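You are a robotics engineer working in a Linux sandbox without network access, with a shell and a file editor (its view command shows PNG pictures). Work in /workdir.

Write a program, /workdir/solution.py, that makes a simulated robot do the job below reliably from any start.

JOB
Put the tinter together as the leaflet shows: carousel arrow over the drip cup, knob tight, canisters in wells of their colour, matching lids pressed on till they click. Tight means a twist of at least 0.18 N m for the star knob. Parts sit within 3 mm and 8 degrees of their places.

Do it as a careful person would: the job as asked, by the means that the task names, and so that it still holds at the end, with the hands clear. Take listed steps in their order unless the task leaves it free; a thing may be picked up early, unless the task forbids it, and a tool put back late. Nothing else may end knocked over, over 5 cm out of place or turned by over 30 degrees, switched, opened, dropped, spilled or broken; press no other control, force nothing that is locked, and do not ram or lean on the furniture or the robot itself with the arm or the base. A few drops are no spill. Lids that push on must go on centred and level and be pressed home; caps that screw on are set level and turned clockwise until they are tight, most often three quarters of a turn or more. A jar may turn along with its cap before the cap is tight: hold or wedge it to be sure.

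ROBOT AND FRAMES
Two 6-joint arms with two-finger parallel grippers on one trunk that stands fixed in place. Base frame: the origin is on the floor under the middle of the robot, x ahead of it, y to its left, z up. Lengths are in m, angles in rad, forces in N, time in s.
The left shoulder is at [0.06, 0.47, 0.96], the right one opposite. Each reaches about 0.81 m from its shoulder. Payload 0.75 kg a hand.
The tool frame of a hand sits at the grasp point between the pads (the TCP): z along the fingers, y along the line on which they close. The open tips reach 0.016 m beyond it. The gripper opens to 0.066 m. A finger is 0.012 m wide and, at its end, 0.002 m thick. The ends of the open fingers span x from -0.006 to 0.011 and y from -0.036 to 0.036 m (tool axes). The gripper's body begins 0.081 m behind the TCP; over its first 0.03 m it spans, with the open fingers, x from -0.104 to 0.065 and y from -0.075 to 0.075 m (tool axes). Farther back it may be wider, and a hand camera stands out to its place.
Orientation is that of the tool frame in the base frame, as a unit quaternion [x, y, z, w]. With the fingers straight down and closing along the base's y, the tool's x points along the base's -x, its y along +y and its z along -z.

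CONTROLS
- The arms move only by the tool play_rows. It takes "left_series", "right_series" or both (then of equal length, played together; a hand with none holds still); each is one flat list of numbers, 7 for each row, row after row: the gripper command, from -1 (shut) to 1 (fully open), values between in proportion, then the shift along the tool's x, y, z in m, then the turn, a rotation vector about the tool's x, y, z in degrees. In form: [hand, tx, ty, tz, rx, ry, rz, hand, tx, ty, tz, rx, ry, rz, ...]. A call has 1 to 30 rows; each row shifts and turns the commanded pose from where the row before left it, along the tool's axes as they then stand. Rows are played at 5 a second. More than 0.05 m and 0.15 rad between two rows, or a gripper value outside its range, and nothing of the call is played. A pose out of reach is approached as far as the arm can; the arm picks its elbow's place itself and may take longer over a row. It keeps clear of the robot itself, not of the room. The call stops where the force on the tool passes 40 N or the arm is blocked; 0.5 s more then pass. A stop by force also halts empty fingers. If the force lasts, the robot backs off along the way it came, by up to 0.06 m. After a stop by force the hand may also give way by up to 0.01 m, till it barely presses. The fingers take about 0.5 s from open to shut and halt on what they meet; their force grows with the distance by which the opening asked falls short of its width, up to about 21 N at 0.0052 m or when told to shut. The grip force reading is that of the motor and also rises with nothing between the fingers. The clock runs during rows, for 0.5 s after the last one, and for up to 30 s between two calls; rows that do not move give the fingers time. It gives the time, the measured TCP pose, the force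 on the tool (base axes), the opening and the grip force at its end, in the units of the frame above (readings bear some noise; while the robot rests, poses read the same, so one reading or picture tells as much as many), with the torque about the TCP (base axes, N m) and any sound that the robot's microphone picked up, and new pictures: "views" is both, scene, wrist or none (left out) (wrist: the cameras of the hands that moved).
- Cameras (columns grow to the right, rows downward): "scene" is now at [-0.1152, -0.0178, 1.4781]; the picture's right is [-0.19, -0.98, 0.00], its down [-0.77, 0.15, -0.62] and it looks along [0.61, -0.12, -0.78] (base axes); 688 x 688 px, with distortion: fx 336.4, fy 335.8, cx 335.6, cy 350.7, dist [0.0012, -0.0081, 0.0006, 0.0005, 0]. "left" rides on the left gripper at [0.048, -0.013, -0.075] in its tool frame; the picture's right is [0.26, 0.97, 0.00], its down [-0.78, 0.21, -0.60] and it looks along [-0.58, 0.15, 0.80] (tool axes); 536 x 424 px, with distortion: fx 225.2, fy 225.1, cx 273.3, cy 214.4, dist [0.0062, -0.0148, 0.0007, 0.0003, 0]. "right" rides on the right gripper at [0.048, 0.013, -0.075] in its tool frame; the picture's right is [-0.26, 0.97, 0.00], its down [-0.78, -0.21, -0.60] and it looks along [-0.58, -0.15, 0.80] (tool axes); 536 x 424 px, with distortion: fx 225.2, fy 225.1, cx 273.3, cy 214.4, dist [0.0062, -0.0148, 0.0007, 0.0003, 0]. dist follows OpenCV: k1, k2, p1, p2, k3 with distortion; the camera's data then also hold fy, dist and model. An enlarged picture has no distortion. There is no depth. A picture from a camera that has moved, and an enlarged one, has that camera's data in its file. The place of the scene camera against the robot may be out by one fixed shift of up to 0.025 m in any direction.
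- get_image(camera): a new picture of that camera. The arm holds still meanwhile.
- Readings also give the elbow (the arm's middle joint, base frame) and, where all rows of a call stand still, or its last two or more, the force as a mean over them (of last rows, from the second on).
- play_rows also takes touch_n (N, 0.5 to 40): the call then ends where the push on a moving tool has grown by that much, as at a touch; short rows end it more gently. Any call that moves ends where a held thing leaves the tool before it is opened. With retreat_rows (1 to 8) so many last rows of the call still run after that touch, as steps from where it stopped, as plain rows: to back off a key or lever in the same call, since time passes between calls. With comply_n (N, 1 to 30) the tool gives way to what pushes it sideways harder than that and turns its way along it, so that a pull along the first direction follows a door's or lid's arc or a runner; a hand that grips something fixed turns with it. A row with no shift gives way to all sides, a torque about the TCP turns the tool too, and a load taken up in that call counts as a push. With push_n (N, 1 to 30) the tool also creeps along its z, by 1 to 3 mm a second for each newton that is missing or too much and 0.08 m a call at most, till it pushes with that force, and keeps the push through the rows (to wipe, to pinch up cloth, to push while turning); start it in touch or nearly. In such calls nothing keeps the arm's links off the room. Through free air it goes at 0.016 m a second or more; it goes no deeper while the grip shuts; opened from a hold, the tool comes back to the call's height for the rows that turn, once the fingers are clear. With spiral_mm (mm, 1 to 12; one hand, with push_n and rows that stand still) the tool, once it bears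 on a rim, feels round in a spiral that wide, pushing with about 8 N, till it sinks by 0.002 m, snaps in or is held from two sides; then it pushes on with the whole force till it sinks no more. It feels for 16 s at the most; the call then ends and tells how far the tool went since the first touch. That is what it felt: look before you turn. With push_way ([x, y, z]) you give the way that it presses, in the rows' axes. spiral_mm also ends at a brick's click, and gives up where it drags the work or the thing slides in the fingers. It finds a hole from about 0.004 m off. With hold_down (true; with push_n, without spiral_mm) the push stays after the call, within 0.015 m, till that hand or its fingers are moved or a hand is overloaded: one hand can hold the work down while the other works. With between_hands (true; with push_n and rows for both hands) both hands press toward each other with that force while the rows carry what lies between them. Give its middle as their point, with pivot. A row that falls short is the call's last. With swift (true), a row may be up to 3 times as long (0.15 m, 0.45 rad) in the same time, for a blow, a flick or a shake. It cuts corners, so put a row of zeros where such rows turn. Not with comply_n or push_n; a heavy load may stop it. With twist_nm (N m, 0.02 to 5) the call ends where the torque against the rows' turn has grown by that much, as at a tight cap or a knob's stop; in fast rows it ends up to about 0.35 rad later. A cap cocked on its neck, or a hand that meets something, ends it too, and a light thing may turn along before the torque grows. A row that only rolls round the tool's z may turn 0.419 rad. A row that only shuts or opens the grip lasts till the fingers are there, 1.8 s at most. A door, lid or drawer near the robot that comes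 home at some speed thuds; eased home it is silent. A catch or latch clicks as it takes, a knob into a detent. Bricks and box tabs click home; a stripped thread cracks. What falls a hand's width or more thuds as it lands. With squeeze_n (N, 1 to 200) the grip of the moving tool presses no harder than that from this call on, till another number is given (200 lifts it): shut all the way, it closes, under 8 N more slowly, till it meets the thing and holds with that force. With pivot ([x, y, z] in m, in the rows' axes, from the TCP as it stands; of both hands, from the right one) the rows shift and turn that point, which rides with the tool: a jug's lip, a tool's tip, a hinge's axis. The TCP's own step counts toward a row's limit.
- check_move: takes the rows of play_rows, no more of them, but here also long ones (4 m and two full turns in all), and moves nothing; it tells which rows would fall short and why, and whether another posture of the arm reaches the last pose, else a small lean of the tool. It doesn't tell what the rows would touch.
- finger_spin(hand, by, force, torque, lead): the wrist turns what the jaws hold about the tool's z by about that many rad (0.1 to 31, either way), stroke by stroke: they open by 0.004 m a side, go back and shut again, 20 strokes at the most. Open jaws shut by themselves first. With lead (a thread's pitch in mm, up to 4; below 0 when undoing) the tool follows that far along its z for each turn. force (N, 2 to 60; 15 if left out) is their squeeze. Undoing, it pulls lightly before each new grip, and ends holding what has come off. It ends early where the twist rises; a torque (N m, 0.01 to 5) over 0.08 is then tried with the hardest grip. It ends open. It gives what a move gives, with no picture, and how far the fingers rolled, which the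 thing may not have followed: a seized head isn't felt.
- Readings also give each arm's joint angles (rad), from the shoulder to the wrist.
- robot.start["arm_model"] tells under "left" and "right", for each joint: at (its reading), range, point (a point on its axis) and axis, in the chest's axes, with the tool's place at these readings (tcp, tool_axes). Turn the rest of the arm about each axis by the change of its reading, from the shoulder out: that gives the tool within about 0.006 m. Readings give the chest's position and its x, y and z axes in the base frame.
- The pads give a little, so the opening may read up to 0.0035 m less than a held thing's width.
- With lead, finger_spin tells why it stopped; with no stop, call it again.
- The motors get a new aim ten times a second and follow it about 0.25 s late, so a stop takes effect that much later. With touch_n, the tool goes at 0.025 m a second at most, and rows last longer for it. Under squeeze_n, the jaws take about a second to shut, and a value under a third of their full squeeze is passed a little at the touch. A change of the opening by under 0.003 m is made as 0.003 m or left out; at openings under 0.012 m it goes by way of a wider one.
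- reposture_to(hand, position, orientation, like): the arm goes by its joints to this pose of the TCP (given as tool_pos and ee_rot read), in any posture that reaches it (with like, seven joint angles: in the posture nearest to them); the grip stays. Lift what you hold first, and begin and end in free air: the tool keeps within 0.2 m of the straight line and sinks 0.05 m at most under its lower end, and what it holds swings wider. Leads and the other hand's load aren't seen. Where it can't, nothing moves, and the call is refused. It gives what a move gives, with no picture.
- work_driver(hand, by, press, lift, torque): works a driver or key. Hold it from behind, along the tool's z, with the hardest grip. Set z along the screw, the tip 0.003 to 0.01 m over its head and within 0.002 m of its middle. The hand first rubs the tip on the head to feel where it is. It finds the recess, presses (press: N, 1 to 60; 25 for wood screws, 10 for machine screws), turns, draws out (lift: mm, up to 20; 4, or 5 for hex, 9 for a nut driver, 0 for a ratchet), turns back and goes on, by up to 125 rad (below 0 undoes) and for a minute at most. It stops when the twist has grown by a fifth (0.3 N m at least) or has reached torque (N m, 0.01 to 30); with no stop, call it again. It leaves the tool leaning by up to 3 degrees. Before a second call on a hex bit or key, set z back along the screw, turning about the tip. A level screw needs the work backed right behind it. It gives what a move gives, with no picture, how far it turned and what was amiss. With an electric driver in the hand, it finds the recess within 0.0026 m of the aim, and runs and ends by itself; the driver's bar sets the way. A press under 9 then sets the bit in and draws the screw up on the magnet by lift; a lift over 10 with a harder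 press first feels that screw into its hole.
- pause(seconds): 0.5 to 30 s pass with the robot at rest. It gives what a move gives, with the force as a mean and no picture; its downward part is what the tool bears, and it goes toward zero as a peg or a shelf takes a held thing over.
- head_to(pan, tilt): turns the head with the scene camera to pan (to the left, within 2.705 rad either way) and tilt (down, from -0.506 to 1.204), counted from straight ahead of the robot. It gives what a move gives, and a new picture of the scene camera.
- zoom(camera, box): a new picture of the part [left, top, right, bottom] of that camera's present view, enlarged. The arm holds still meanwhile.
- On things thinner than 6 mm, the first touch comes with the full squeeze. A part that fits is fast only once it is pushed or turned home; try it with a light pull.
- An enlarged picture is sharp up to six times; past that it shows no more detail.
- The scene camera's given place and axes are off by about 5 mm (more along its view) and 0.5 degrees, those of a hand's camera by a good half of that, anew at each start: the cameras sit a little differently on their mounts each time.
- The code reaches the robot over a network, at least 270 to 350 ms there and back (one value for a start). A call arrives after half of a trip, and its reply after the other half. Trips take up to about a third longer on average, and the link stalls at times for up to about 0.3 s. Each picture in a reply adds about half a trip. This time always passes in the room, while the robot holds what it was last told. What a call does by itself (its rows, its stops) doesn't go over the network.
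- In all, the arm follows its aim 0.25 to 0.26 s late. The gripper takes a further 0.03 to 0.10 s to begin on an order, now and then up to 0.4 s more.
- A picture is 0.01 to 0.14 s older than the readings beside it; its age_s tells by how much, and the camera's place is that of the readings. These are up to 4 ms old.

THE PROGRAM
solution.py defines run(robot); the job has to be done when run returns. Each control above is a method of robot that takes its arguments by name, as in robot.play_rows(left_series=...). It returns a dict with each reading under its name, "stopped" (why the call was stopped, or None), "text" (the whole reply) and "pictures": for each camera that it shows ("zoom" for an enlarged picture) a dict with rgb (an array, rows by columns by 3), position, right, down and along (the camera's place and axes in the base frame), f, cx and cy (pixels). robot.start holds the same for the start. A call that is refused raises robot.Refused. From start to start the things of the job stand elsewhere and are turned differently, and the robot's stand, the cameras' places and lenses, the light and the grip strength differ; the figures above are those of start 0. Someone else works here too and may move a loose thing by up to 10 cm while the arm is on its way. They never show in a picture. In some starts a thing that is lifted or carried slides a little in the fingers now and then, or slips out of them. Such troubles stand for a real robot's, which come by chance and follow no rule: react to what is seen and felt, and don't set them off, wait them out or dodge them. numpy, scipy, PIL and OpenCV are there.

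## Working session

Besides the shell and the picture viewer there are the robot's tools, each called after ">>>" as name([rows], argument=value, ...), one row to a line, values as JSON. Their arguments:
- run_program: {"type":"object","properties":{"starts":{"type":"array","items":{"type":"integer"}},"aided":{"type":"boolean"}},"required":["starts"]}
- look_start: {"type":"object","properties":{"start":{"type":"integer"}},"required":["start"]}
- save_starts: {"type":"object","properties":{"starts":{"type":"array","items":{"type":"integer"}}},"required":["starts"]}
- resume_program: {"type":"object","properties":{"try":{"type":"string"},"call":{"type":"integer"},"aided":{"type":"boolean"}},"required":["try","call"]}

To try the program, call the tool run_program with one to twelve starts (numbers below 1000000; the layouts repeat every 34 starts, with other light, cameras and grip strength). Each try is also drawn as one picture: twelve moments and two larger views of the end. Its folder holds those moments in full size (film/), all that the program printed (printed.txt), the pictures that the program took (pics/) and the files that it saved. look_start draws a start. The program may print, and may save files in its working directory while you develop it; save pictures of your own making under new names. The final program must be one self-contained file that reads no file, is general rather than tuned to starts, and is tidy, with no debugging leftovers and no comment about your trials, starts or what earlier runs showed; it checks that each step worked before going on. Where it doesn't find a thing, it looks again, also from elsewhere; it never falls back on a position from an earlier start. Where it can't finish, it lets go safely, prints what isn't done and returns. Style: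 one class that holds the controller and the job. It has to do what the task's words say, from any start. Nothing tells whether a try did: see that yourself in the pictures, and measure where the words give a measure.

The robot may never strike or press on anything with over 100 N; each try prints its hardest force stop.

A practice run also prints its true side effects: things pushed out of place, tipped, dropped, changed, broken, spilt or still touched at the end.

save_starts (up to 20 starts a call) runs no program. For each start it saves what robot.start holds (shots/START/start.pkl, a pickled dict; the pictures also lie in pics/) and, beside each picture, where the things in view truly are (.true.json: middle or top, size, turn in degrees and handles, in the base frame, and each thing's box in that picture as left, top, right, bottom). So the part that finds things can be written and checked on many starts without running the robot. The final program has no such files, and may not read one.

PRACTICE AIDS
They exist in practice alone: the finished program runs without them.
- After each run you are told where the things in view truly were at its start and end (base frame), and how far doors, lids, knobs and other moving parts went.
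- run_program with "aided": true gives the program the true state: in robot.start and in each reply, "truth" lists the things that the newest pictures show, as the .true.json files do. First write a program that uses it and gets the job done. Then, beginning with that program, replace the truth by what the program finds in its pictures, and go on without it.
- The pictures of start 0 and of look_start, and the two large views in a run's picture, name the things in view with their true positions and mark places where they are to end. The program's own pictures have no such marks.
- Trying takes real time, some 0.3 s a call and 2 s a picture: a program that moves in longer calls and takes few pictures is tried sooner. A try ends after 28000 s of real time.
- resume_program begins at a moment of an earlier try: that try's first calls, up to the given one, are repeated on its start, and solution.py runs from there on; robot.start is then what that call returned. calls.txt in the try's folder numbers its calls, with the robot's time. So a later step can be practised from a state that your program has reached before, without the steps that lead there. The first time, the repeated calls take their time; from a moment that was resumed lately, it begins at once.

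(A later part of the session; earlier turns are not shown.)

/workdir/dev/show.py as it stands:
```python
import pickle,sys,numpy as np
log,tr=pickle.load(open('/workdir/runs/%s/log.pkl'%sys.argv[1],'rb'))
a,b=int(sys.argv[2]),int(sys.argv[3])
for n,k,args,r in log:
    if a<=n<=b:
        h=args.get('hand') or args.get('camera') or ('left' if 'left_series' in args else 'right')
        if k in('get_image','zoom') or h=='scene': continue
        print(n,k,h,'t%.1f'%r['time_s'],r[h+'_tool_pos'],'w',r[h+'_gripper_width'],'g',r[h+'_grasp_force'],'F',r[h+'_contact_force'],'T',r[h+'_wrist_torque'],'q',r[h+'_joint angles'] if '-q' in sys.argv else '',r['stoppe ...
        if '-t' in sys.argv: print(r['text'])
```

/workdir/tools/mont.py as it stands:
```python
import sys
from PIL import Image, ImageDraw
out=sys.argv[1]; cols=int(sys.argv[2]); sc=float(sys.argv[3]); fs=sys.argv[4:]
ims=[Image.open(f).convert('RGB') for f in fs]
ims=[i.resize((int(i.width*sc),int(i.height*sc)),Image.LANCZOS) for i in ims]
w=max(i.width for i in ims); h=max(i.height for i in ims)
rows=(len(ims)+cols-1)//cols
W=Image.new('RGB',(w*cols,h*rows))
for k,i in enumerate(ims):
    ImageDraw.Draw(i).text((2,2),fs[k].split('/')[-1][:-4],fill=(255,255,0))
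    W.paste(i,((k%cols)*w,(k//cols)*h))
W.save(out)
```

```bash
cd /workdir && cat src/d_search.py; cat dev/harness.py; cat dev/solution_dev.py; cat dev/cfg.json
```

```text
# ---------------------------------------------------------------- finding parts on the table

def panorama(views):
    """One wide view from several enlargements by the same camera."""
    first = views[0]
    camera, corners = first.given, []
    for view in views:
        height, width = view.blind.shape
        ways = rays(view, view.given, [(0, 0), (width, 0), (0, height), (width, height)])
        corners.append(project(first, camera, camera[:3, 3] + ways))
    low, high = np.min(corners, (0, 1)), np.max(corners, (0, 1))
    width, height = (high - low).astype(int)
    whole = Record(rgb=np.zeros((height, width, 3), np.float32), blind=np.ones((height, width), np.uint8),
                   focal=first.focal, centre=first.centre - low, given=camera, slopes={})
    for view, corner in zip(views, corners):
        frame = np.float32([(0, 0), (1, 0), (0, 1), (1, 1)]) * np.float32(view.blind.shape[::-1])
        warp = cv2.getPerspectiveTransform(frame, np.float32(corner - low))
        new = (cv2.warpPerspective(1 - view.blind, warp, (width, height)) > 0) & (whole.blind > 0)
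        rgb = cv2.warpPerspective(view.rgb, warp, (width, height))
        if np.any(whole.blind == 0):
            both = (cv2.warpPerspective(1 - view.blind, warp, (width, height)) > 0) & ~new
            rgb *= whole.rgb[both].mean(0) / rgb[both].mean(0) if both.any() else 1
        whole.rgb[new], whole.blind[new] = rgb[new], 0
    return whole


def table_spots(pitch, ahead=(0.22, 0.86), aside=(-0.72, 0.60)):
    x, y = np.meshgrid(np.arange(*ahead, pitch), np.arange(*aside, pitch))
    return np.c_[x.ravel(), y.ravel(), np.full(x.size, TABLE_Z)]


def tint(rgb):
    """Hue and brightness, on scales where a difference of 1 means another paint."""
    rgb = np.asarray(rgb, np.float32) + 12
    light = rgb.sum(-1, keepdims=True)
    return np.concatenate([rgb / light / 0.1, np.log(light) / 0.75], -1)


def resemblance(seen, expected):
    """0 to 1: how alike two tints are."""
    return 1 / (1 + 0.7 * np.sum((seen - expected) ** 2, -1)) ** 2


def sampled(image, pixels):
    column, row = np.moveaxis(np.clip(pixels + 0.5, 0, np.array(image.shape[1::-1]) - 1).astype(int), -1, 0)
    return image[row, column]


def balance(view, camera):
    """Gives the view its tints, corrected for exposure and colour cast by the colour of the table."""
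    rgb = np.where(view.blind[..., None], np.nan, view.rgb)
    table = np.nanmedian(sampled(rgb, project(view, camera, table_spots(0.01, (0.28, 0.76), (-0.6, 0.5)))), 0)
    view.tints = tint(rgb * (PAINT['table'] / table))


def cleared(view, camera, known):
    """The view with the known things, and all that lies beyond the table, painted over in the table's tint."""
    bare = np.uint8(resemblance(view.tints, tint(PAINT['table'])) > 0.6)
    bare = cv2.morphologyEx(bare, cv2.MORPH_OPEN, np.ones((int(view.focal[0] / 25),) * 2, np.uint8))
    table = cv2.fillConvexPoly(0 * bare, cv2.convexHull(cv2.findNonZero(bare)), 1) if bare.any() else bare
    grid = np.mgrid[1:bare.shape[1]:3, 1:bare.shape[0]:3].T
    owner = cast(known, camera[:3, 3], rays(view, camera, grid.reshape(-1, 2)))[2].reshape(grid.shape[:2])
    free = cv2.resize(cv2.erode(np.uint8(owner < 0), None), bare.shape[::-1], interpolation=cv2.INTER_NEAREST) & table & ~view.blind
    return Record(**{**vars(view), 'tints': np.where(free[..., None], view.tints, tint(PAINT['table']))})


def patch_round(view, camera, thing, count=56):
    """A square grid of pixels that covers the body."""
    middle = carry(thing.pose, thing.shape.middle)
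    half = 1.2 * thing.shape.reach * view.focal[0] / carry(inverse(camera), middle)[2]
    steps = np.linspace(-half, half, count)
    return project(view, camera, middle) + np.stack(np.meshgrid(steps, steps), -1).reshape(-1, 2)


def telling(tints):
    """Which of these tints can be told from the table's."""
    return resemblance(tints, tint(PAINT['table'])) < 0.5


def swatches(view, camera, thing, count=56):
    """Points on a body, the more the more telling its paint, points just round it, and the tints expected there."""
    ways = rays(view, camera, patch_round(view, camera, thing, count))
    depth, colour, owner = cast([thing], camera[:3, 3], ways)
    apart, nearest = distance_transform_edt(owner.reshape(count, count) < 0, return_indices=True)
    points = camera[:3, 3] + ways * depth.reshape(count, count)[tuple(nearest)].reshape(-1, 1)
    dice, tints = np.random.default_rng(0), tint(colour)
    weights = telling(tints) * (1 - resemblance(tints, tint(PAINT['table']))) ** 2
    inside = dice.choice(len(ways), (24, 3), p=weights / weights.sum(dtype=float))
    chosen = np.c_[inside, dice.choice(np.flatnonzero((apart > 1.5) & (apart < 4)), 24)].ravel()
    return points[chosen], tints[chosen]


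def likely_poses(view, camera, name, rest, yaws, spots):
    """Yields poses on the table for a shape that rests like this, first those whose colours best suit the picture.

    A yaw of None stands for a round shape."""
    eye, scored = camera[:3, 3], []
    bearings = np.arctan2(*(spots - eye)[:, 1::-1].T)
    middle = np.linalg.norm(project(view, camera, spots) - np.array(view.blind.shape[::-1]) / 2, axis=1).argmin()
    for yaw in yaws:
        turns = bearings if yaw is None else np.full(len(spots), yaw)
        stand = upright(spots[middle], turns[middle])
        points, tints = swatches(view, camera, body(name, stand @ rest))
        left = np.arange(len(spots))
        for used in (16, len(points)):
            left = left[:len(spots) // 15 + 200] if used > 16 else left
            x, y, z = carry(inverse(stand), points[:used]).T
            c, s = np.cos(turns[left, None]), np.sin(turns[left, None])
            places = spots[left, None] + np.stack([c * x - s * y, s * x + c * y, z + 0 * c], -1)
            alike = resemblance(sampled(view.tints, project(view, camera, places)), tints[:used])
            shown = np.sum(~np.isnan(alike), 1)
            scores = np.nansum(np.log(0.05 + alike), 1) / np.maximum(shown, 1) - 9 * (shown < 0.35 * used)
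            left, scores = left[np.argsort(-scores)], np.sort(scores)[::-1]
        scored.append(np.c_[scores, spots[left], turns[left]])
    scored = np.vstack(scored)
    while len(scored):
        best = scored[scored[:, 0].argmax()]
        yield upright(best[1:4], best[4]) @ rest
        turned = (np.abs(wrapped(scored[:, 4] - best[4])) > 35 * DEG) & lies(rest)
        scored = scored[turned | (np.linalg.norm(scored[:, 1:4] - best[1:4], axis=1) > 0.022)]


def best_turn(view, camera, known, thing):
    """The pose of a body, turned about its own axis to where its edges best suit the picture."""
    scores = {}
    for turn in np.arange(0, TURN_PERIOD[thing.kind], 7.5 * DEG):
        trial = body(thing.name, thing.pose @ upright([0, 0, 0], turn))
        edges = visible_edges(view, camera, known + [trial], [len(known)], 2.5)
        gaps, likes = match_edges(view, edges, 3)
        scores[turn] = np.sum(likes / (1 + (gaps / 2) ** 2) - 0.2)
    return thing.pose @ upright([0, 0, 0], max(scores, key=scores.get))


def best_roll(view, camera, thing):
    """The pose of a lying body, rolled about its own axis to where its colours best suit the picture."""
    pixels = patch_round(view, camera, thing)
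    seen, ways = sampled(view.tints, pixels), rays(view, camera, pixels)
    frames = [thing.pose @ upright([0, 0, 0], turn) for turn in np.arange(0, 360, 6) * DEG]
    return max((frame for frame in frames if frame[2, 0] > -0.42), key=lambda frame: np.nansum(
        np.log(0.05 + resemblance(seen, tint(cast([body(thing.name, frame)], camera[:3, 3], ways)[1])))))


def turned_over(thing):
    return thing.pose @ flipped(2 * thing.shape.half[2] / MM)


def other_side_shows(view, camera, thing):
    """About 0 where the picture shows a body shaded as it stands on the map, and 1 where as it would be if turned over."""
    pixels = patch_round(view, camera, thing, 80)
    _, (this, that), owners = zip(*(cast([body(thing.name, frame)], camera[:3, 3], rays(view, camera, pixels))
                                    for frame in (thing.pose, turned_over(thing))))
    inside = cv2.erode(np.uint8(np.min(owners, 0) == 0).reshape(80, 80), None).ravel() > sampled(view.blind, pixels)
    if inside.sum() < 50:
        return 0.0
    seen, other = ((tone(rgb) - tone(this))[inside] for rgb in (sampled(view.rgb, pixels), that))
    return np.sum(seen * (other - other.mean(0))) / np.sum((other - other.mean(0)) ** 2)


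def tumbled(thing):
    """How far a lying part may be from where it was taken to be; it may be propped on something."""
    axis = thing.pose[:3, 2]
    return spread(2.5, 3, 0.2, 2, 1.5, 4, about_z(np.arctan2(axis[1], axis[0])))


def colour_support(view, camera, bodies, index):
    """How well the picture shows the body's colours where they differ from the table's."""
    pixels = patch_round(view, camera, bodies[index], 40)
    _, colour, owner = cast(bodies, camera[:3, 3], rays(view, camera, pixels))
    seen = sampled(view.tints, pixels)
    own = (owner == index) & telling(tint(colour)) & ~np.isnan(seen[:, 0])
    return resemblance(seen[own], tint(colour[own])).sum() / max(own.sum(), 5)


def cover(view, camera, thing):
    """The share that a body covers of what isn't table in the picture round it."""
    pixels = patch_round(view, camera, thing)
    strange = telling(sampled(view.tints, pixels))
    return np.sum(cast([thing], camera[:3, 3], rays(view, camera, pixels))[2][strange] == 0) / max(strange.sum(), 1)


def in_view(view, camera, spots):
    return spots[np.all(np.abs(project(view, camera, spots) / view.blind.shape[::-1] - 0.5) < 0.5, 1)]


def score(view, camera, bodies, index):
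    thing = bodies[index]
    return thing.support * min(thing.seen / 25, 1) * colour_support(view, camera, bodies, index)


def search_fallen(view, camera, known, name, count):
    """Fallen bodies of this name that the view may show beside the known ones, with scores."""
    kind, found = name.split()[-1], []
    view, spots = cleared(view, camera, known), in_view(view, camera, table_spots(0.003))
    strange = cv2.blur(np.float32(telling(view.tints)), (int(view.focal[0] / 50),) * 2)
    spots = spots[sampled(strange, project(view, camera, spots + 0.018 * UP)) > 0.2]
    for rest in FALLEN.get(kind, []) if len(spots) else []:
        for frame in islice(likely_poses(view, camera, name, rest, HEADINGS[::2] if lies(rest) else [None], spots), 3 * count + 5):
            thing = body(name, frame)
            bodies, index, doubt = known + [thing], len(known), tumbled(thing) if lies(rest) else spread(3, 3, 0, 0, 0, 5)
            edges = visible_edges(view, camera, bodies, [index], 3)
            thing.pose = nudged(frame, rough_step(view, camera, edges, frame[:3, 3], 1.5 * doubt))
            fit([view], camera, FIXED, bodies, {index: doubt}, (4, 2))
            if kind in TURN_PERIOD and thing.support > 0.25:
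                thing.pose = best_roll(view, camera, thing)
                fit([view], camera, FIXED, bodies, {index: doubt}, (3, 2))
            if (plain := score(view, camera, bodies, index)) > 0.14:
                thing.score = plain * cover(view, camera, thing)
                found.append(thing)
    return found


def search(view, camera, known, name, count):
    """Standing bodies of this name that the view may show beside the known ones, with scores."""
    kind, large = name.split()[-1], SHAPES[name].reach > 0.08
    spots = table_spots(0.007, (0.6, 0.86), (-0.25, 0.35)) if kind == 'leaflet' else table_spots(0.007 if large else 0.003)
    spots, rest = in_view(view, camera, spots), pose(UP * 6 * MM * (kind == 'plunger'))
    yaws = {'leaflet': range(-20, 21, 5), 'base': range(-40, 41, 10), 'carousel': range(0, 360, 20)}.get(kind)
    found, doubt = [], spread(12, 12, 0, 0, 0, 6) if large else spread(3, 3, 0, 0, 0, 5)
    frames = likely_poses(view, camera, name, rest, [None] if yaws is None else np.array(yaws) * DEG, spots)
    free = (frame for frame in frames if not any(clash(body(name, frame), other) for other in known))
    for frame in islice(free, 2 * count + 3):
        thing = body(name, frame)
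        bodies, index = known + [thing], len(known)
        if large:
            edges = visible_edges(view, camera, bodies, [index], 3)
            thing.pose = nudged(frame, rough_step(view, camera, edges, frame[:3, 3], doubt))
        fit([view], camera, FIXED, bodies, {index: doubt}, (6, 3, 2))
        if yaws is None and kind in TURN_PERIOD and thing.support > 0.3:
            thing.pose = best_turn(view, camera, known, thing)
            fit([view], camera, FIXED, bodies, {index: doubt}, (3, 2))
        thing.score = score(view, camera, bodies, index)
        found.append(thing)
    return [thing for thing in found if thing.score > (0.05 if large else 0.15)]


def best_apart(found, known, count):
    """The likeliest of the bodies that were found, so far as they clash with nothing."""
    chosen = []
    for thing in sorted(found, key=lambda other: -other.score):
        if len(chosen) < count and not any(clash(thing, other) for other in known + chosen):
            chosen.append(thing)
    return chosen


def clash(one, other):
    """Whether the middle of one body lies within the other's bounds, or nearly."""
    if (one.kind, other.kind) == ('plunger', 'rack') or lies(one.pose) and stands(other.pose) and one.name != other.name:
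        return False
    gaps = carry(inverse(other.pose) @ one.pose, one.shape.middle * UP) - other.shape.middle
    depth = one.shape.half[2] if stands(one.pose) and stands(other.pose) else 0.008
    return np.all(np.abs(gaps) < other.shape.half * [0.7, 0.7, 1] + [0.008, 0.008, depth])
exec(open('/workdir/tools/lib.py').read())
import io, traceback, copyreg
class _P(pickle.Pickler):
    def persistent_id(self,o):
        for n,s in SHAPES.items():
            if o is s: return n
        return None
class _U(pickle.Unpickler):
    def persistent_load(self,p): return SHAPES[p]
def dump(o,path):
    with open(path,'wb') as f: _P(f).dump(o)
def undump(path):
    with open(path,'rb') as f: return _U(f).load()
class Proxy:
    def __init__(s,r): s.r=r; s.start=r.start; s.Refused=r.Refused; s.n=0; s.last=r.start; s.log=[]
    def __getattr__(s,k):
        f=getattr(s.r,k)
        def g(**a):
            s.n+=1
            try: r=f(**a)
            except s.Refused as e:
                with open('trace.txt','a') as o: print('   REFUSED',k,{x:np.round(y,3).tolist() if isinstance(y,list) else y for x,y in a.items()},file=o)
                raise
            if 'time_s' in r: s.last=r
            s.log.append((s.n,k,a,{x:y for x,y in r.items() if x!='pictures'})); return r
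        return g
def fmt(x):
    if isinstance(x,np.ndarray): return '['+' '.join('%.1f'%v if abs(v)>=1 or True else '%.2f'%v for v in x.ravel())+']'
    if isinstance(x,(float,np.floating)): return '%.2f'%x
    return str(x)
class Enough(Exception): pass
class Dev(Assembler):
    nlook=0; traces=None; pictures=True
    def say(s,*a):
        with open('trace.txt','a') as f: print('%d t%.0f'%(s.robot.n,s.robot.last['time_s']),*map(fmt,a),file=f)
        if a[0] in ('STOP',): print('%d t%.0f'%(s.robot.n,s.robot.last['time_s']),*[fmt(x)[:90] for x in a],flush=True)
    def take(s,arm,part,way):
        stood=stands(part.pose); Assembler.take(s,arm,part,way)
        if not stood or len(s.undone())>s.cfg.get('dropfrom',20): return
        drops=s.cfg.get('drop',{}); k=part.name if part.name in drops else part.kind
        if drops.get(k):
            tilt=drops[k].pop(0)
            if tilt is not None:
                if tilt: s.glide(arm,nudged(arm.tool,np.r_[0,0,0,tilt*DEG*arm.tool[:3,1]]))
                s.say('DROPPING',part.name); wide=min((arm.width+.008)/.033-1,1)
                s.robot.play_rows(**{arm.name+'_series':[wide,0,0,0,0,0,0]*3})
                s.moved(arm,s.robot.play_rows(**{arm.name+'_series':[-1,0,0,0,0,0,0]}))
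                s.look(arm)
    def look(s,arm,unsure=None):
        with open('looks.pkl','ab') as f: _P(f).dump((s.robot.n+1,arm.name,unsure,s.things,s.arms))
        return Assembler.look(s,arm,unsure)
    def heard(s,reply): return reply.get('heard') or ''
    def truth(s,n): return [(t['centre'],t['yaw']) for t in s.robot.last.get('truth',[]) if n in t['name']]
    def trace(s,tag,arm,q,way,free,goal):
        s.traces=(s.traces or [])+[(s.robot.n,arm.name,q,arm.joints,way,free,arm.bias,arm.held and arm.held.kind,step_between(goal,arm.tool))]
    def shown(s,tag,view,cam):
        save([overlay(view,cam,s.things,1)],'%s_%d.jpg'%(tag,s.robot.n),1)
    def looked(s,arm,views,before,cam,slid):
        low=[(t.name,int(t.seen),round(float(t.support),2)) for t in s.things if t.seen>=20 and t.support<.45 and t.kind!='leaflet' and t is not arm.held]
        h=arm.held
        s.say('    look',step_between(before,cam)*1e3,*(('held',int(h.seen),h.support,slid*1e3) if h else ()),low or '')
        if s.pictures: save([overlay(v,cam,s.things,2 if k==0 else 1) for k,v in enumerate(views)],'look_%d.jpg'%s.robot.n,len(views))
    def checkpoint(s,step):
        if step==0:
            step=20-len(s.undone())
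            if step>=s.cfg['until']<20: raise Enough()
        st={k:v for k,v in vars(s).items() if k not in('robot','traces','prepare')}
        dump((step,st,{k:v for k,v in s.robot.start.items()}),'state_%d.pkl'%s.robot.n); s.say('== checkpoint',step)
def begin(robot):
    P=Proxy(robot); cfg=json.load(open('/workdir/dev/cfg.json'))
    cfg.update(cfg.get('starts',{}).get(os.getcwd().split('start')[-1],{}))
    if robot.start['time_s']>0:
        step,st,start=undump('/workdir/runs/%s/state_%d.pkl'%(cfg['try'],cfg['call']))
        job=Dev.__new__(Dev); vars(job).update(st); job.robot=P; P.n=cfg['call']; P.start=start
    else:
        job=Dev(P); step=None
    job.cfg=cfg
    return job,step,cfg
def finish(job):
    job.checkpoint(99)
    pickle.dump((job.robot.log,job.traces),open('log.pkl','wb'))
def run_steps(robot):
    job,step,cfg=begin(robot)
    if step is not None: job.prepare=lambda: None
    try: job.assemble()
    except Enough: pass
    except Exception: traceback.print_exc(file=__import__('sys').stdout)
    finish(job)

def run_drops(robot):
    job,step,cfg=begin(robot)
    try:
        job.prepare()
        for part in [t for k in cfg['kinds'] for t in job.things if t.kind==k]:
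            if part not in job.things or not stands(part.pose): continue
            job.cfg['drop']={part.kind:[0]}
            try:
                ways=[(w,a) for a,_,ws in job.takes([part]) for w in ws]
                if not ways: continue
                w,a=min(ways,key=lambda o:o[0][0]); job.take(a,part,w)
            except RuntimeError as e: job.say('MISHAP',e)
            try:
                for a in job.arms: job.withdraw(a)
                job.survey(); job.checkpoint(1)
                job.say('TRUTH',[(t['name'],t['centre'],t['yaw']) for t in job.robot.last.get('truth',[]) if part.kind in t['name']])
            except RuntimeError as e: job.say('MISHAP',e)
    except Exception: traceback.print_exc(file=__import__('sys').stdout)
    finish(job)
exec(open('/workdir/dev/harness.py').read())
def run(robot): run_steps(robot)
{"until":20,"starts":{"210":{"loose":true,"dropfrom":12,"drop":{"stirrer":[0,0,null,0]}},"211":{"loose":true,"dropfrom":12,"drop":{"stirrer":[0,null,null,0]}}}}
```

```bash
cd /workdir && ls runs | tail -8; grep -v "survey" runs/035_start211/trace.txt | cut -c1-230 | head -90
```

```text
033_start119
033_start120
034_start208
034_start209
035_start210
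035_start211
035_start212
035_start213
0 t0   travel 0.05 0 0
2 t4   travel 0.05 0 0
7 t6 mount left [1.7 -0.2 2.1 0.0 1.2 0.2] 0.64
8 t6     look [11.0 10.4 8.5 6.8 -71.7 -70.5] [('base', 97, 0.44), ('red lid', 26, 0.35), ('spacer', 26, 0.42)]
9 t6 mount right [1.2 -1.7 1.3 0.1 1.1 1.0] 0.43
10 t6     look [9.6 8.9 -3.5 -25.6 30.8 -17.3] [('rack', 21, 0.43)]
10 t6 == checkpoint 0
10 t6 cup left lean/heading [40.0 260.0] 310.00 cost 1.29 2.20 final
10 t6   travel 0.05 0 0
15 t34     look [8.0 12.3 -0.1 43.2 -7.5 35.4] 
17 t37     look [0.8 0.1 0.0 -3.3 2.9 -0.8] 
19 t41   width 44.2 miss [0.1 -0.5 0.1 -3.8 -1.6 -5.9] 131 0.96
20 t41     look [0.0 0.0 0.0 0.0 0.0 0.0] held 131 0.98 [0.0 -0.5 0.4 3.0 -1.1 -0.3] 
22 t44     look [-0.0 0.0 -0.0 0.7 0.7 0.6] held 131 0.97 [-0.0 -0.0 0.0 0.4 -1.1 0.0] 
22 t44   travel 0.05 0.04 0.08
   REFUSED reposture_to {'hand': 'left', 'position': [0.543, 0.109, 0.915], 'like': [0.65, 0.482, 0.0, 1.685, -0.95, 0.033, -2.471], 'orientation': [0.796, -0.393, 0.454, 0.073]}
24 t46 refused [2.8 0.8 25.0 -17.3 -5.6 -20.9] [6.5 4.9 17.0 -9.6 0.3 -24.6]
   REFUSED reposture_to {'hand': 'left', 'position': [0.443, -0.117, 0.895], 'like': [1.02, 0.895, 0.0, 0.881, -0.173, 0.621, -2.845], 'orientation': [0.851, -0.373, 0.331, 0.165]}
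26 t50 refused [6.5 4.9 17.1 -10.0 0.3 -24.2] [10.1 9.1 9.0 -1.8 6.2 -28.4]
29 t54     look [3.7 0.1 0.7 -5.3 -0.6 0.3] held 130 0.94 [0.0 0.1 0.1 0.7 -1.4 0.0] [('yellow canister', 37, 0.41)]
31 t56     look [-0.2 -0.1 0.3 -0.3 -0.6 -0.2] held 131 0.93 [0.0 0.0 0.0 -0.1 -1.2 0.0] 
31 t56   above 4.70 [-0.9 -0.6 13.8] [0.0 0.0 0.0]
33 t59     look [-0.2 0.1 0.1 0.3 -0.3 0.2] held 130 0.95 [0.0 0.0 0.0 0.6 -0.1 -0.0] [('yellow canister', 25, 0.4), ('red lid', 37, 0.41)]
33 t59   PECK cup 4.70 0 [0.3 -1.0 -0.4]
35 t61     look [-0.0 0.1 0.1 0.0 -0.3 0.1] held 131 0.95 [0.0 0.0 -0.0 0.0 -0.5 0.0] [('yellow canister', 25, 0.4), ('red lid', 37, 0.41)]
35 t61   seen [0.4 -0.9 -0.3 -8.7 -3.4 -0.1]
39 t67     look [0.4 0.4 -0.3 -0.7 0.9 0.3] 
39 t67   left [0.6 -0.6 -0.6 0.4 -8.2 -0.0] 106 0.98
39 t67 == checkpoint 1
39 t67 == checkpoint 1
39 t67 carousel right lean/heading [40.0 60.0] 60.00 cost 2.18 1.40 final
39 t67   travel 0.05 0 0.04
44 t79   travel 0.05 0.04 0.04
50 t87     look [-2.0 5.7 3.8 14.7 -11.7 1.6] [('spacer', 20, 0.4)]
52 t89     look [-0.1 0.2 0.1 -0.4 -0.6 -0.2] 
54 t93   width 35.6 miss [1.2 0.3 3.1 5.5 -5.6 -0.2] 479 0.80
55 t93     look [0.0 0.0 0.0 0.0 0.0 0.0] held 483 0.78 [-0.4 -0.3 0.0 -1.4 6.0 2.1] 
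57 t96     look [-0.1 0.0 -0.1 -0.2 0.1 0.5] held 481 0.77 [0.1 0.1 0.0 3.7 -2.3 0.6] 
57 t96   travel 0.05 0.13 0.04
58 t99 STOP stopped (right hand): the arm was blocked; the commanded pose is now the measured one
58 t99 MISHAP the right arm was held up: stopped (right hand): the arm was blocked; the commanded pose is now the measured one
59 t100 MISHAP in withdrawing the right arm was held up: None
61 t103   travel 0.05 0 0
66 t107   seek carousel (np.float64(0.33), [0.492, 0.095, 0.74], np.float64(1.0)) (np.float64(0.33), [0.492, 0.095, 0.74], np.float64(1.0)) (np.float64(0.33), [0.492, 0.095, 0.74], np.float64(1.0)) (np.float64(0.33), [0.492, 0.095
66 t107 == checkpoint 1
66 t107 carousel right lean/heading [40.0 60.0] 60.00 cost 1.74 1.40 final
66 t107   travel 0.05 0 0.08
71 t120     look [-0.0 -0.2 0.3 -0.1 0.1 1.1] 
73 t123     look [-0.0 0.2 -0.1 0.1 -0.2 -0.1] 
75 t126   width 35.6 miss [1.5 0.7 1.6 3.3 -3.7 -4.4] 470 0.83
76 t126     look [0.0 0.0 0.0 0.0 0.0 0.0] held 475 0.78 [-0.4 -0.4 0.2 -2.4 6.6 0.1] 
78 t129     look [0.1 -0.1 -0.1 -0.3 0.1 -0.3] held 473 0.74 [0.0 0.0 0.1 0.7 -1.8 0.3] 
78 t129   travel 0.05 0.13 0.04
79 t132 MISHAP the right arm was held up: None
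80 t134   travel 0.05 0 0
82 t136     look [0.0 0.0 0.0 0.0 0.0 0.0] held 474 0.76 [-0.0 0.0 -0.1 0.5 1.5 0.4] 
84 t138     look [0.0 0.0 0.0 0.0 0.0 0.0] held 474 0.77 [0.0 0.0 0.0 0.1 0.1 0.0] 
86 t140     look [0.0 0.0 0.0 0.0 0.0 0.0] held 472 0.79 [-0.1 -0.0 0.0 -1.0 3.1 1.1] 
86 t140   seen [-1.0 0.2 0.1 -1.0 1.9 5.4]
90 t145     look [-0.0 -0.4 0.1 -0.3 -0.3 -2.5] 
90 t145   left [-0.1 0.0 0.0 -0.8 0.0 1.1] 394 0.83
92 t149   travel 0.05 0 0.04
98 t154 == checkpoint 1
98 t154 carousel right lean/heading [40.0 60.0] 60.00 cost 1.74 1.40 final
98 t154   travel 0.05 0 0.08
103 t165     look [0.2 0.1 0.0 0.4 0.9 0.0] 
105 t167     look [-0.0 0.2 0.0 -0.0 -0.3 -0.0] 
107 t171   width 35.6 miss [0.3 -0.7 -0.6 -1.4 -0.1 -2.2] 462 0.83
108 t171     look [0.0 0.0 0.0 0.0 0.0 0.0] held 485 0.76 [-0.3 -0.3 0.3 -4.0 7.2 1.8] 
110 t174     look [0.0 0.0 0.0 0.0 0.0 0.0] held 487 0.73 [0.0 0.0 -0.0 1.3 -0.7 0.4] 
110 t174   travel 0.05 0.13 0.04
114 t180     look [-0.4 -0.6 -0.3 -0.7 2.1 0.7] held 487 0.78 [-0.0 -0.0 -0.0 -0.7 0.5 0.0] [('spacer', 20, 0.35)]
116 t182     look [0.2 -0.1 -0.0 0.1 -0.3 1.1] held 487 0.80 [-0.0 -0.0 0.0 -0.0 -0.3 0.0] 
116 t182   above 55.00 [0.3 0.9 62.6] [0.0 0.0 0.0]
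118 t185     look [-1.8 1.6 0.2 -1.4 -0.2 -2.3] held 487 0.78 [0.0 -0.0 -0.0 0.1 0.1 0.0] 
118 t185   PECK carousel 55.00 0 [-1.9 2.0 48.7]
120 t188     look [0.2 0.1 0.1 -0.1 -0.1 0.2] held 486 0.75 [0.0 -0.0 0.0 0.1 -0.6 -0.1] 
120 t188   above 36.00 [-3.2 2.2 40.2] [0.0 0.0 0.0]
122 t191     look [2.8 -0.8 0.6 1.1 -0.8 -0.7] held 481 0.75 [-0.4 -0.7 0.0 -28.3 16.5 -4.6] 
122 t191   PECK carousel 36.00 0 [2.4 1.9 35.9]
124 t193     look [-1.3 0.7 -0.4 -3.7 0.1 2.7] held 487 0.72 [-0.1 -0.2 -0.0 -9.0 4.7 -1.1] 
124 t193   above 36.00 [-3.9 1.2 40.3] [-1.6 -1.3 0.0]
126 t196     look [0.7 -2.1 5.0 -7.1 5.3 -2.3] held 480 0.76 [-0.0 -0.0 0.0 -0.2 0.3 0.3] 
126 t196   PECK carousel 36.00 1 [-1.2 -2.3 35.6]
128 t198     look [0.0 -0.2 2.1 -3.6 -1.2 0.0] held 485 0.75 [0.0 -0.0 0.0 -0.1 -0.4 -0.1] 
128 t198   above 36.00 [-1.3 -1.4 42.1] [-1.1 -0.4 0.0]
130 t201     look [0.5 0.1 -0.0 -0.2 3.0 -0.4] held 508 0.72 [-1.8 -3.1 0.3 -126.0 73.4 -19.2] [('spacer', 23, 0.3)]
130 t201   PECK carousel 36.00 2 [0.7 -0.9 41.6]
132 t204     look [0.2 0.1 0.6 2.8 5.3 -5.2] held 492 0.72 [-0.8 -1.4 0.2 -54.4 28.9 -10.4] [('spacer', 30, 0.23)]
132 t204   above 36.00 [-1.7 -1.5 42.2] [-1.3 -0.1 0.0]
```

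```bash
cd /workdir && for r in runs/03[2-5]_start*; do echo $r; grep -E "^[0-9]+ t[0-9]+ carousel (left|right)" $r/trace.txt | cut -c1-160; done; cat dev/dry.py; cat dev/replay.py
```

```text
runs/032_start0
runs/032_start2
runs/033_start119
63 t96 carousel left lean/heading [40.0 280.0] 280.00 cost 1.21 1.55 final
runs/033_start120
65 t99 carousel left lean/heading [40.0 290.0] 290.00 cost 1.18 1.43 final
runs/034_start208
runs/034_start209
runs/035_start210
63 t100 carousel left lean/heading [30.0 300.0] 300.00 cost 1.02 1.48 final
runs/035_start211
39 t67 carousel right lean/heading [40.0 60.0] 60.00 cost 2.18 1.40 final
66 t107 carousel right lean/heading [40.0 60.0] 60.00 cost 1.74 1.40 final
98 t154 carousel right lean/heading [40.0 60.0] 60.00 cost 1.74 1.40 final
runs/035_start212
112 t174 carousel right lean/heading [40.0 50.0] 50.00 cost 2.89 1.50 final
runs/035_start213
68 t112 carousel left lean/heading [40.0 280.0] 280.00 cost 1.17 1.55 final
"""Kinematic dry run of the planner on stored maps."""
exec(open('/workdir/dev/harness.py').read())
import sys
class Dry(Assembler):
    cfg={}; verbose=False
    def say(s,*a):
        if s.verbose or a[0]=='MISHAP': print('   ',*map(fmt,a))
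        if a[0]=='  travel': s.trav.append(a[1:])
        if len(a)>7 and isinstance(a[5],str) and a[5]=='cost': s.mv.append((a[0],max(a[6],a[7]),a[-1] if isinstance(a[-1],str) else 'way'))
    def checkpoint(s,k): pass
    def prepare(s):
        for arm in s.arms: s.park(arm)
    def survey(s):
        for arm in s.arms: s.park(arm)
    def scout(s,n): pass
    def swing(s,arm,q): arm.joints=q; arm.parked=False; s.follow(arm); s.swings+=1
    def set_jaws(s,arm,width,**o): arm.width=width or 0.03
    def go(s,arm,tool):
        q=nearest(readings_for(arm,tool),arm.joints); s.swing(arm,q); s.swings-=1
    def take(s,arm,part,way):
        tool=part.pose@grasp_on(part,*way[1:3]); s.park(s.other(arm))
        s.travel(arm,nearest(readings_for(arm,shifted(tool,LIFT*UP)),way[3:])); s.go(arm,tool)
        arm.width=part.handling.width; arm.held,arm.grip=part,inverse(arm.tool)@part.pose
        home=part.seat or seat_at(part.pose,RACK_DEPTH*(part.kind=='plunger' and stands(part.pose)))
        arm.home,part.seat=(home,0,way[3:]),None
        s.go(arm,shifted(tool,max(LIFT,home.depth+HOVER)*UP))
    def put(s,arm,seat,turn,like):
        part=arm.held; frame=pose_of(seat)@upright([0,0,0],turn); tool=frame@inverse(arm.grip)
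        s.travel(arm,nearest(readings_for(arm,shifted(tool,(seat.depth+HOVER)*UP)),like)); s.go(arm,tool)
        arm.held,part.seat=None,seat if seat.host else None; settle(part,frame)
        arm.width+=JAW_ROOM; s.go(arm,shifted(tool,LIFT*UP))
    def tighten(s,knob):
        arm,way,angle=s.plan_strokes(knob); s.mv.append(('stroke%d'%round(angle/DEG),way[0],'final')); s.park(s.other(arm))
        s.travel(arm,nearest(readings_for(arm,shifted(knob.pose@grasp_on(knob,*way[1:3]),LIFT*UP)),way[3:]))
        knob.fast=True; knob.pose=shifted(knob.pose,-.0074*UP)
    def press_home(s,lid): lid.fast=True
def dry(things,verbose=False,start=pickle.load(open('/workdir/shots/0/start.pkl','rb'))):
    R=type('R',(),dict(start=start,Refused=KeyError)); j=Dry(R); j.verbose=verbose; j.trav=[]; j.mv=[]; j.swings=0
    j.things=things
    if not j.named('rack'):
        P=np.array([b.pose[:2,3] for b in j.named('plunger')]); d=np.linalg.svd(P-P.mean(0))[2][0]
        j.things.append(body('rack',upright([*P.mean(0),TABLE_Z],np.arctan2(d[1],d[0])+np.pi/2)))
    t=time.time(); j.assemble()
    print('   moves',len(j.mv),'swings',j.swings,'tight travels',sum(x[0]<.03 for x in j.trav),'high',sum(max(x[1:])>.15 for x in j.trav),'%.0fs'%(time.time()-t),[(n,round(float(c),1),w) for n,c,w in j.mv if c>4 or w!='final' or 'stroke' in n])
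    return j
if __name__=='__main__':
    M=pickle.load(open('/workdir/dev/maps.pkl','rb'))
    for f in glob.glob('/workdir/runs/0[2-9]*/state_*.pkl'):
        if int(f.split('_')[-1][:-4])<12 and int(f.split('/')[-2][:3])>=23:
            step,st,_=undump(f); M[f.split('/')[-2]]=[(b.name,b.pose) for b in st['things']]
    L={int(k.split('start')[-1])%34:k for k in sorted(M)}
    for l in sorted(L):
        if len(sys.argv)<2 or str(l) in sys.argv[1:]:
            print(l,L[l]); dry([body(*b) for b in M[L[l]]],'-v' in sys.argv)
"""Offline access to the looks of a dev run."""
exec(open('/workdir/dev/harness.py').read())
def pics_of(run):
    fs=sorted((f[:-4] for f in glob.glob(run+'/pics/*.png') if not f.split('/')[-1].startswith('000')),key=lambda f:int(f.split('/')[-1].split('_')[0]))
    calls=[e[0] for e in pickle.load(open(run+'/log.pkl','rb'))[0] if e[1] in('get_image','zoom')]
    return dict(zip(calls,fs[-len(calls):]))
class Fake:
    def __init__(s): s.n=0; s.last={'time_s':0}
    def get_image(s,camera): return {'pictures':{camera:s.pic}}
def looks(run,wanted=None):
    run='/workdir/runs/'+run; pics=pics_of(run); f=open(run+'/looks.pkl','rb')
    while True:
        try: n,name,unsure,things,arms=_U(f).load()
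        except EOFError: return
        if wanted is None or n in wanted:
            job=Assembler.__new__(Assembler); job.robot=Fake(); job.looked=lambda *a:None; job.say=lambda *a:None
            job.things,job.arms,job.last_seen,job.doubted=things,arms,{},[]
            job.robot.pic=load(pics[n]); job.file=pics[n]
            yield n,job,[a for a in arms if a.name==name][0],unsuregrep: runs/034_start208/trace.txt: No such file or directory
grep: runs/034_start209/trace.txt: No such file or directory
```

```bash
cd /workdir && python dev/show.py 035_start211 54 60 | cut -c1-420; python dev/show.py 035_start211 78 80 | cut -c1-420; python dev/show.py 035_start211 110 114 | cut -c1-420;  python tools/mont.py /tmp/m.jpg 3 0.6 runs/035_start211/look_{114,116,118,122,126,130}.jpg
```

```text
54 play_rows right t92.9 [0.4859, 0.0803, 0.7747] w 0.0356 g 29.1 F [-2.0, -3.6, 1.8] T [0.01, 0.37, 0.14] q   
56 play_rows right t95.5 [0.4861, 0.0804, 0.8177] w 0.0356 g 29.3 F [0.9, 1.1, -6.3] T [-0.02, 0.0, -0.03] q   
58 reposture_to right t99.1 [0.4818, 0.0773, 0.8662] w 0.0356 g 29.1 F [1.3, 1.5, -1.4] T [-0.09, 0.06, 0.04] q  stopped (right hand): the arm was blocked; the commanded pose is now the measured one 
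59 reposture_to right t100.3 [0.4807, 0.0756, 0.9059] w 0.0356 g 28.9 F [9.1, 9.9, -8.2] T [0.05, -0.04, 0.04] q   
60 play_rows right t101.6 [0.4824, 0.0779, 0.9532] w 0.0515 g 0.1 F [0.5, -0.1, -2.1] T [-0.01, -0.01, 0.05] q   [('heard', 'thud')]
79 reposture_to right t132.3 [0.4791, 0.0704, 0.8947] w 0.0356 g 29.1 F [11.3, 12.9, -10.1] T [0.01, -0.03, 0.0] q   
80 reposture_to right t133.6 [0.4778, 0.0705, 0.9707] w 0.0356 g 28.6 F [-1.7, -1.4, -5.1] T [0.02, -0.03, 0.03] q   
111 reposture_to right t176.9 [0.478, 0.0704, 0.9397] w 0.0356 g 28.8 F [0.3, -0.3, -5.3] T [0.01, 0.0, 0.01] q   
112 reposture_to right t178.6 [0.5411, -0.1223, 0.9573] w 0.0356 g 28.7 F [5.6, 2.4, -3.6] T [-0.04, 0.08, 0.01] q   
113 reposture_to right t179.8 [0.5395, -0.1218, 0.9176] w 0.0356 g 29.2 F [0.7, 0.3, -1.6] T [-0.01, 0.08, 0.02] q   
```

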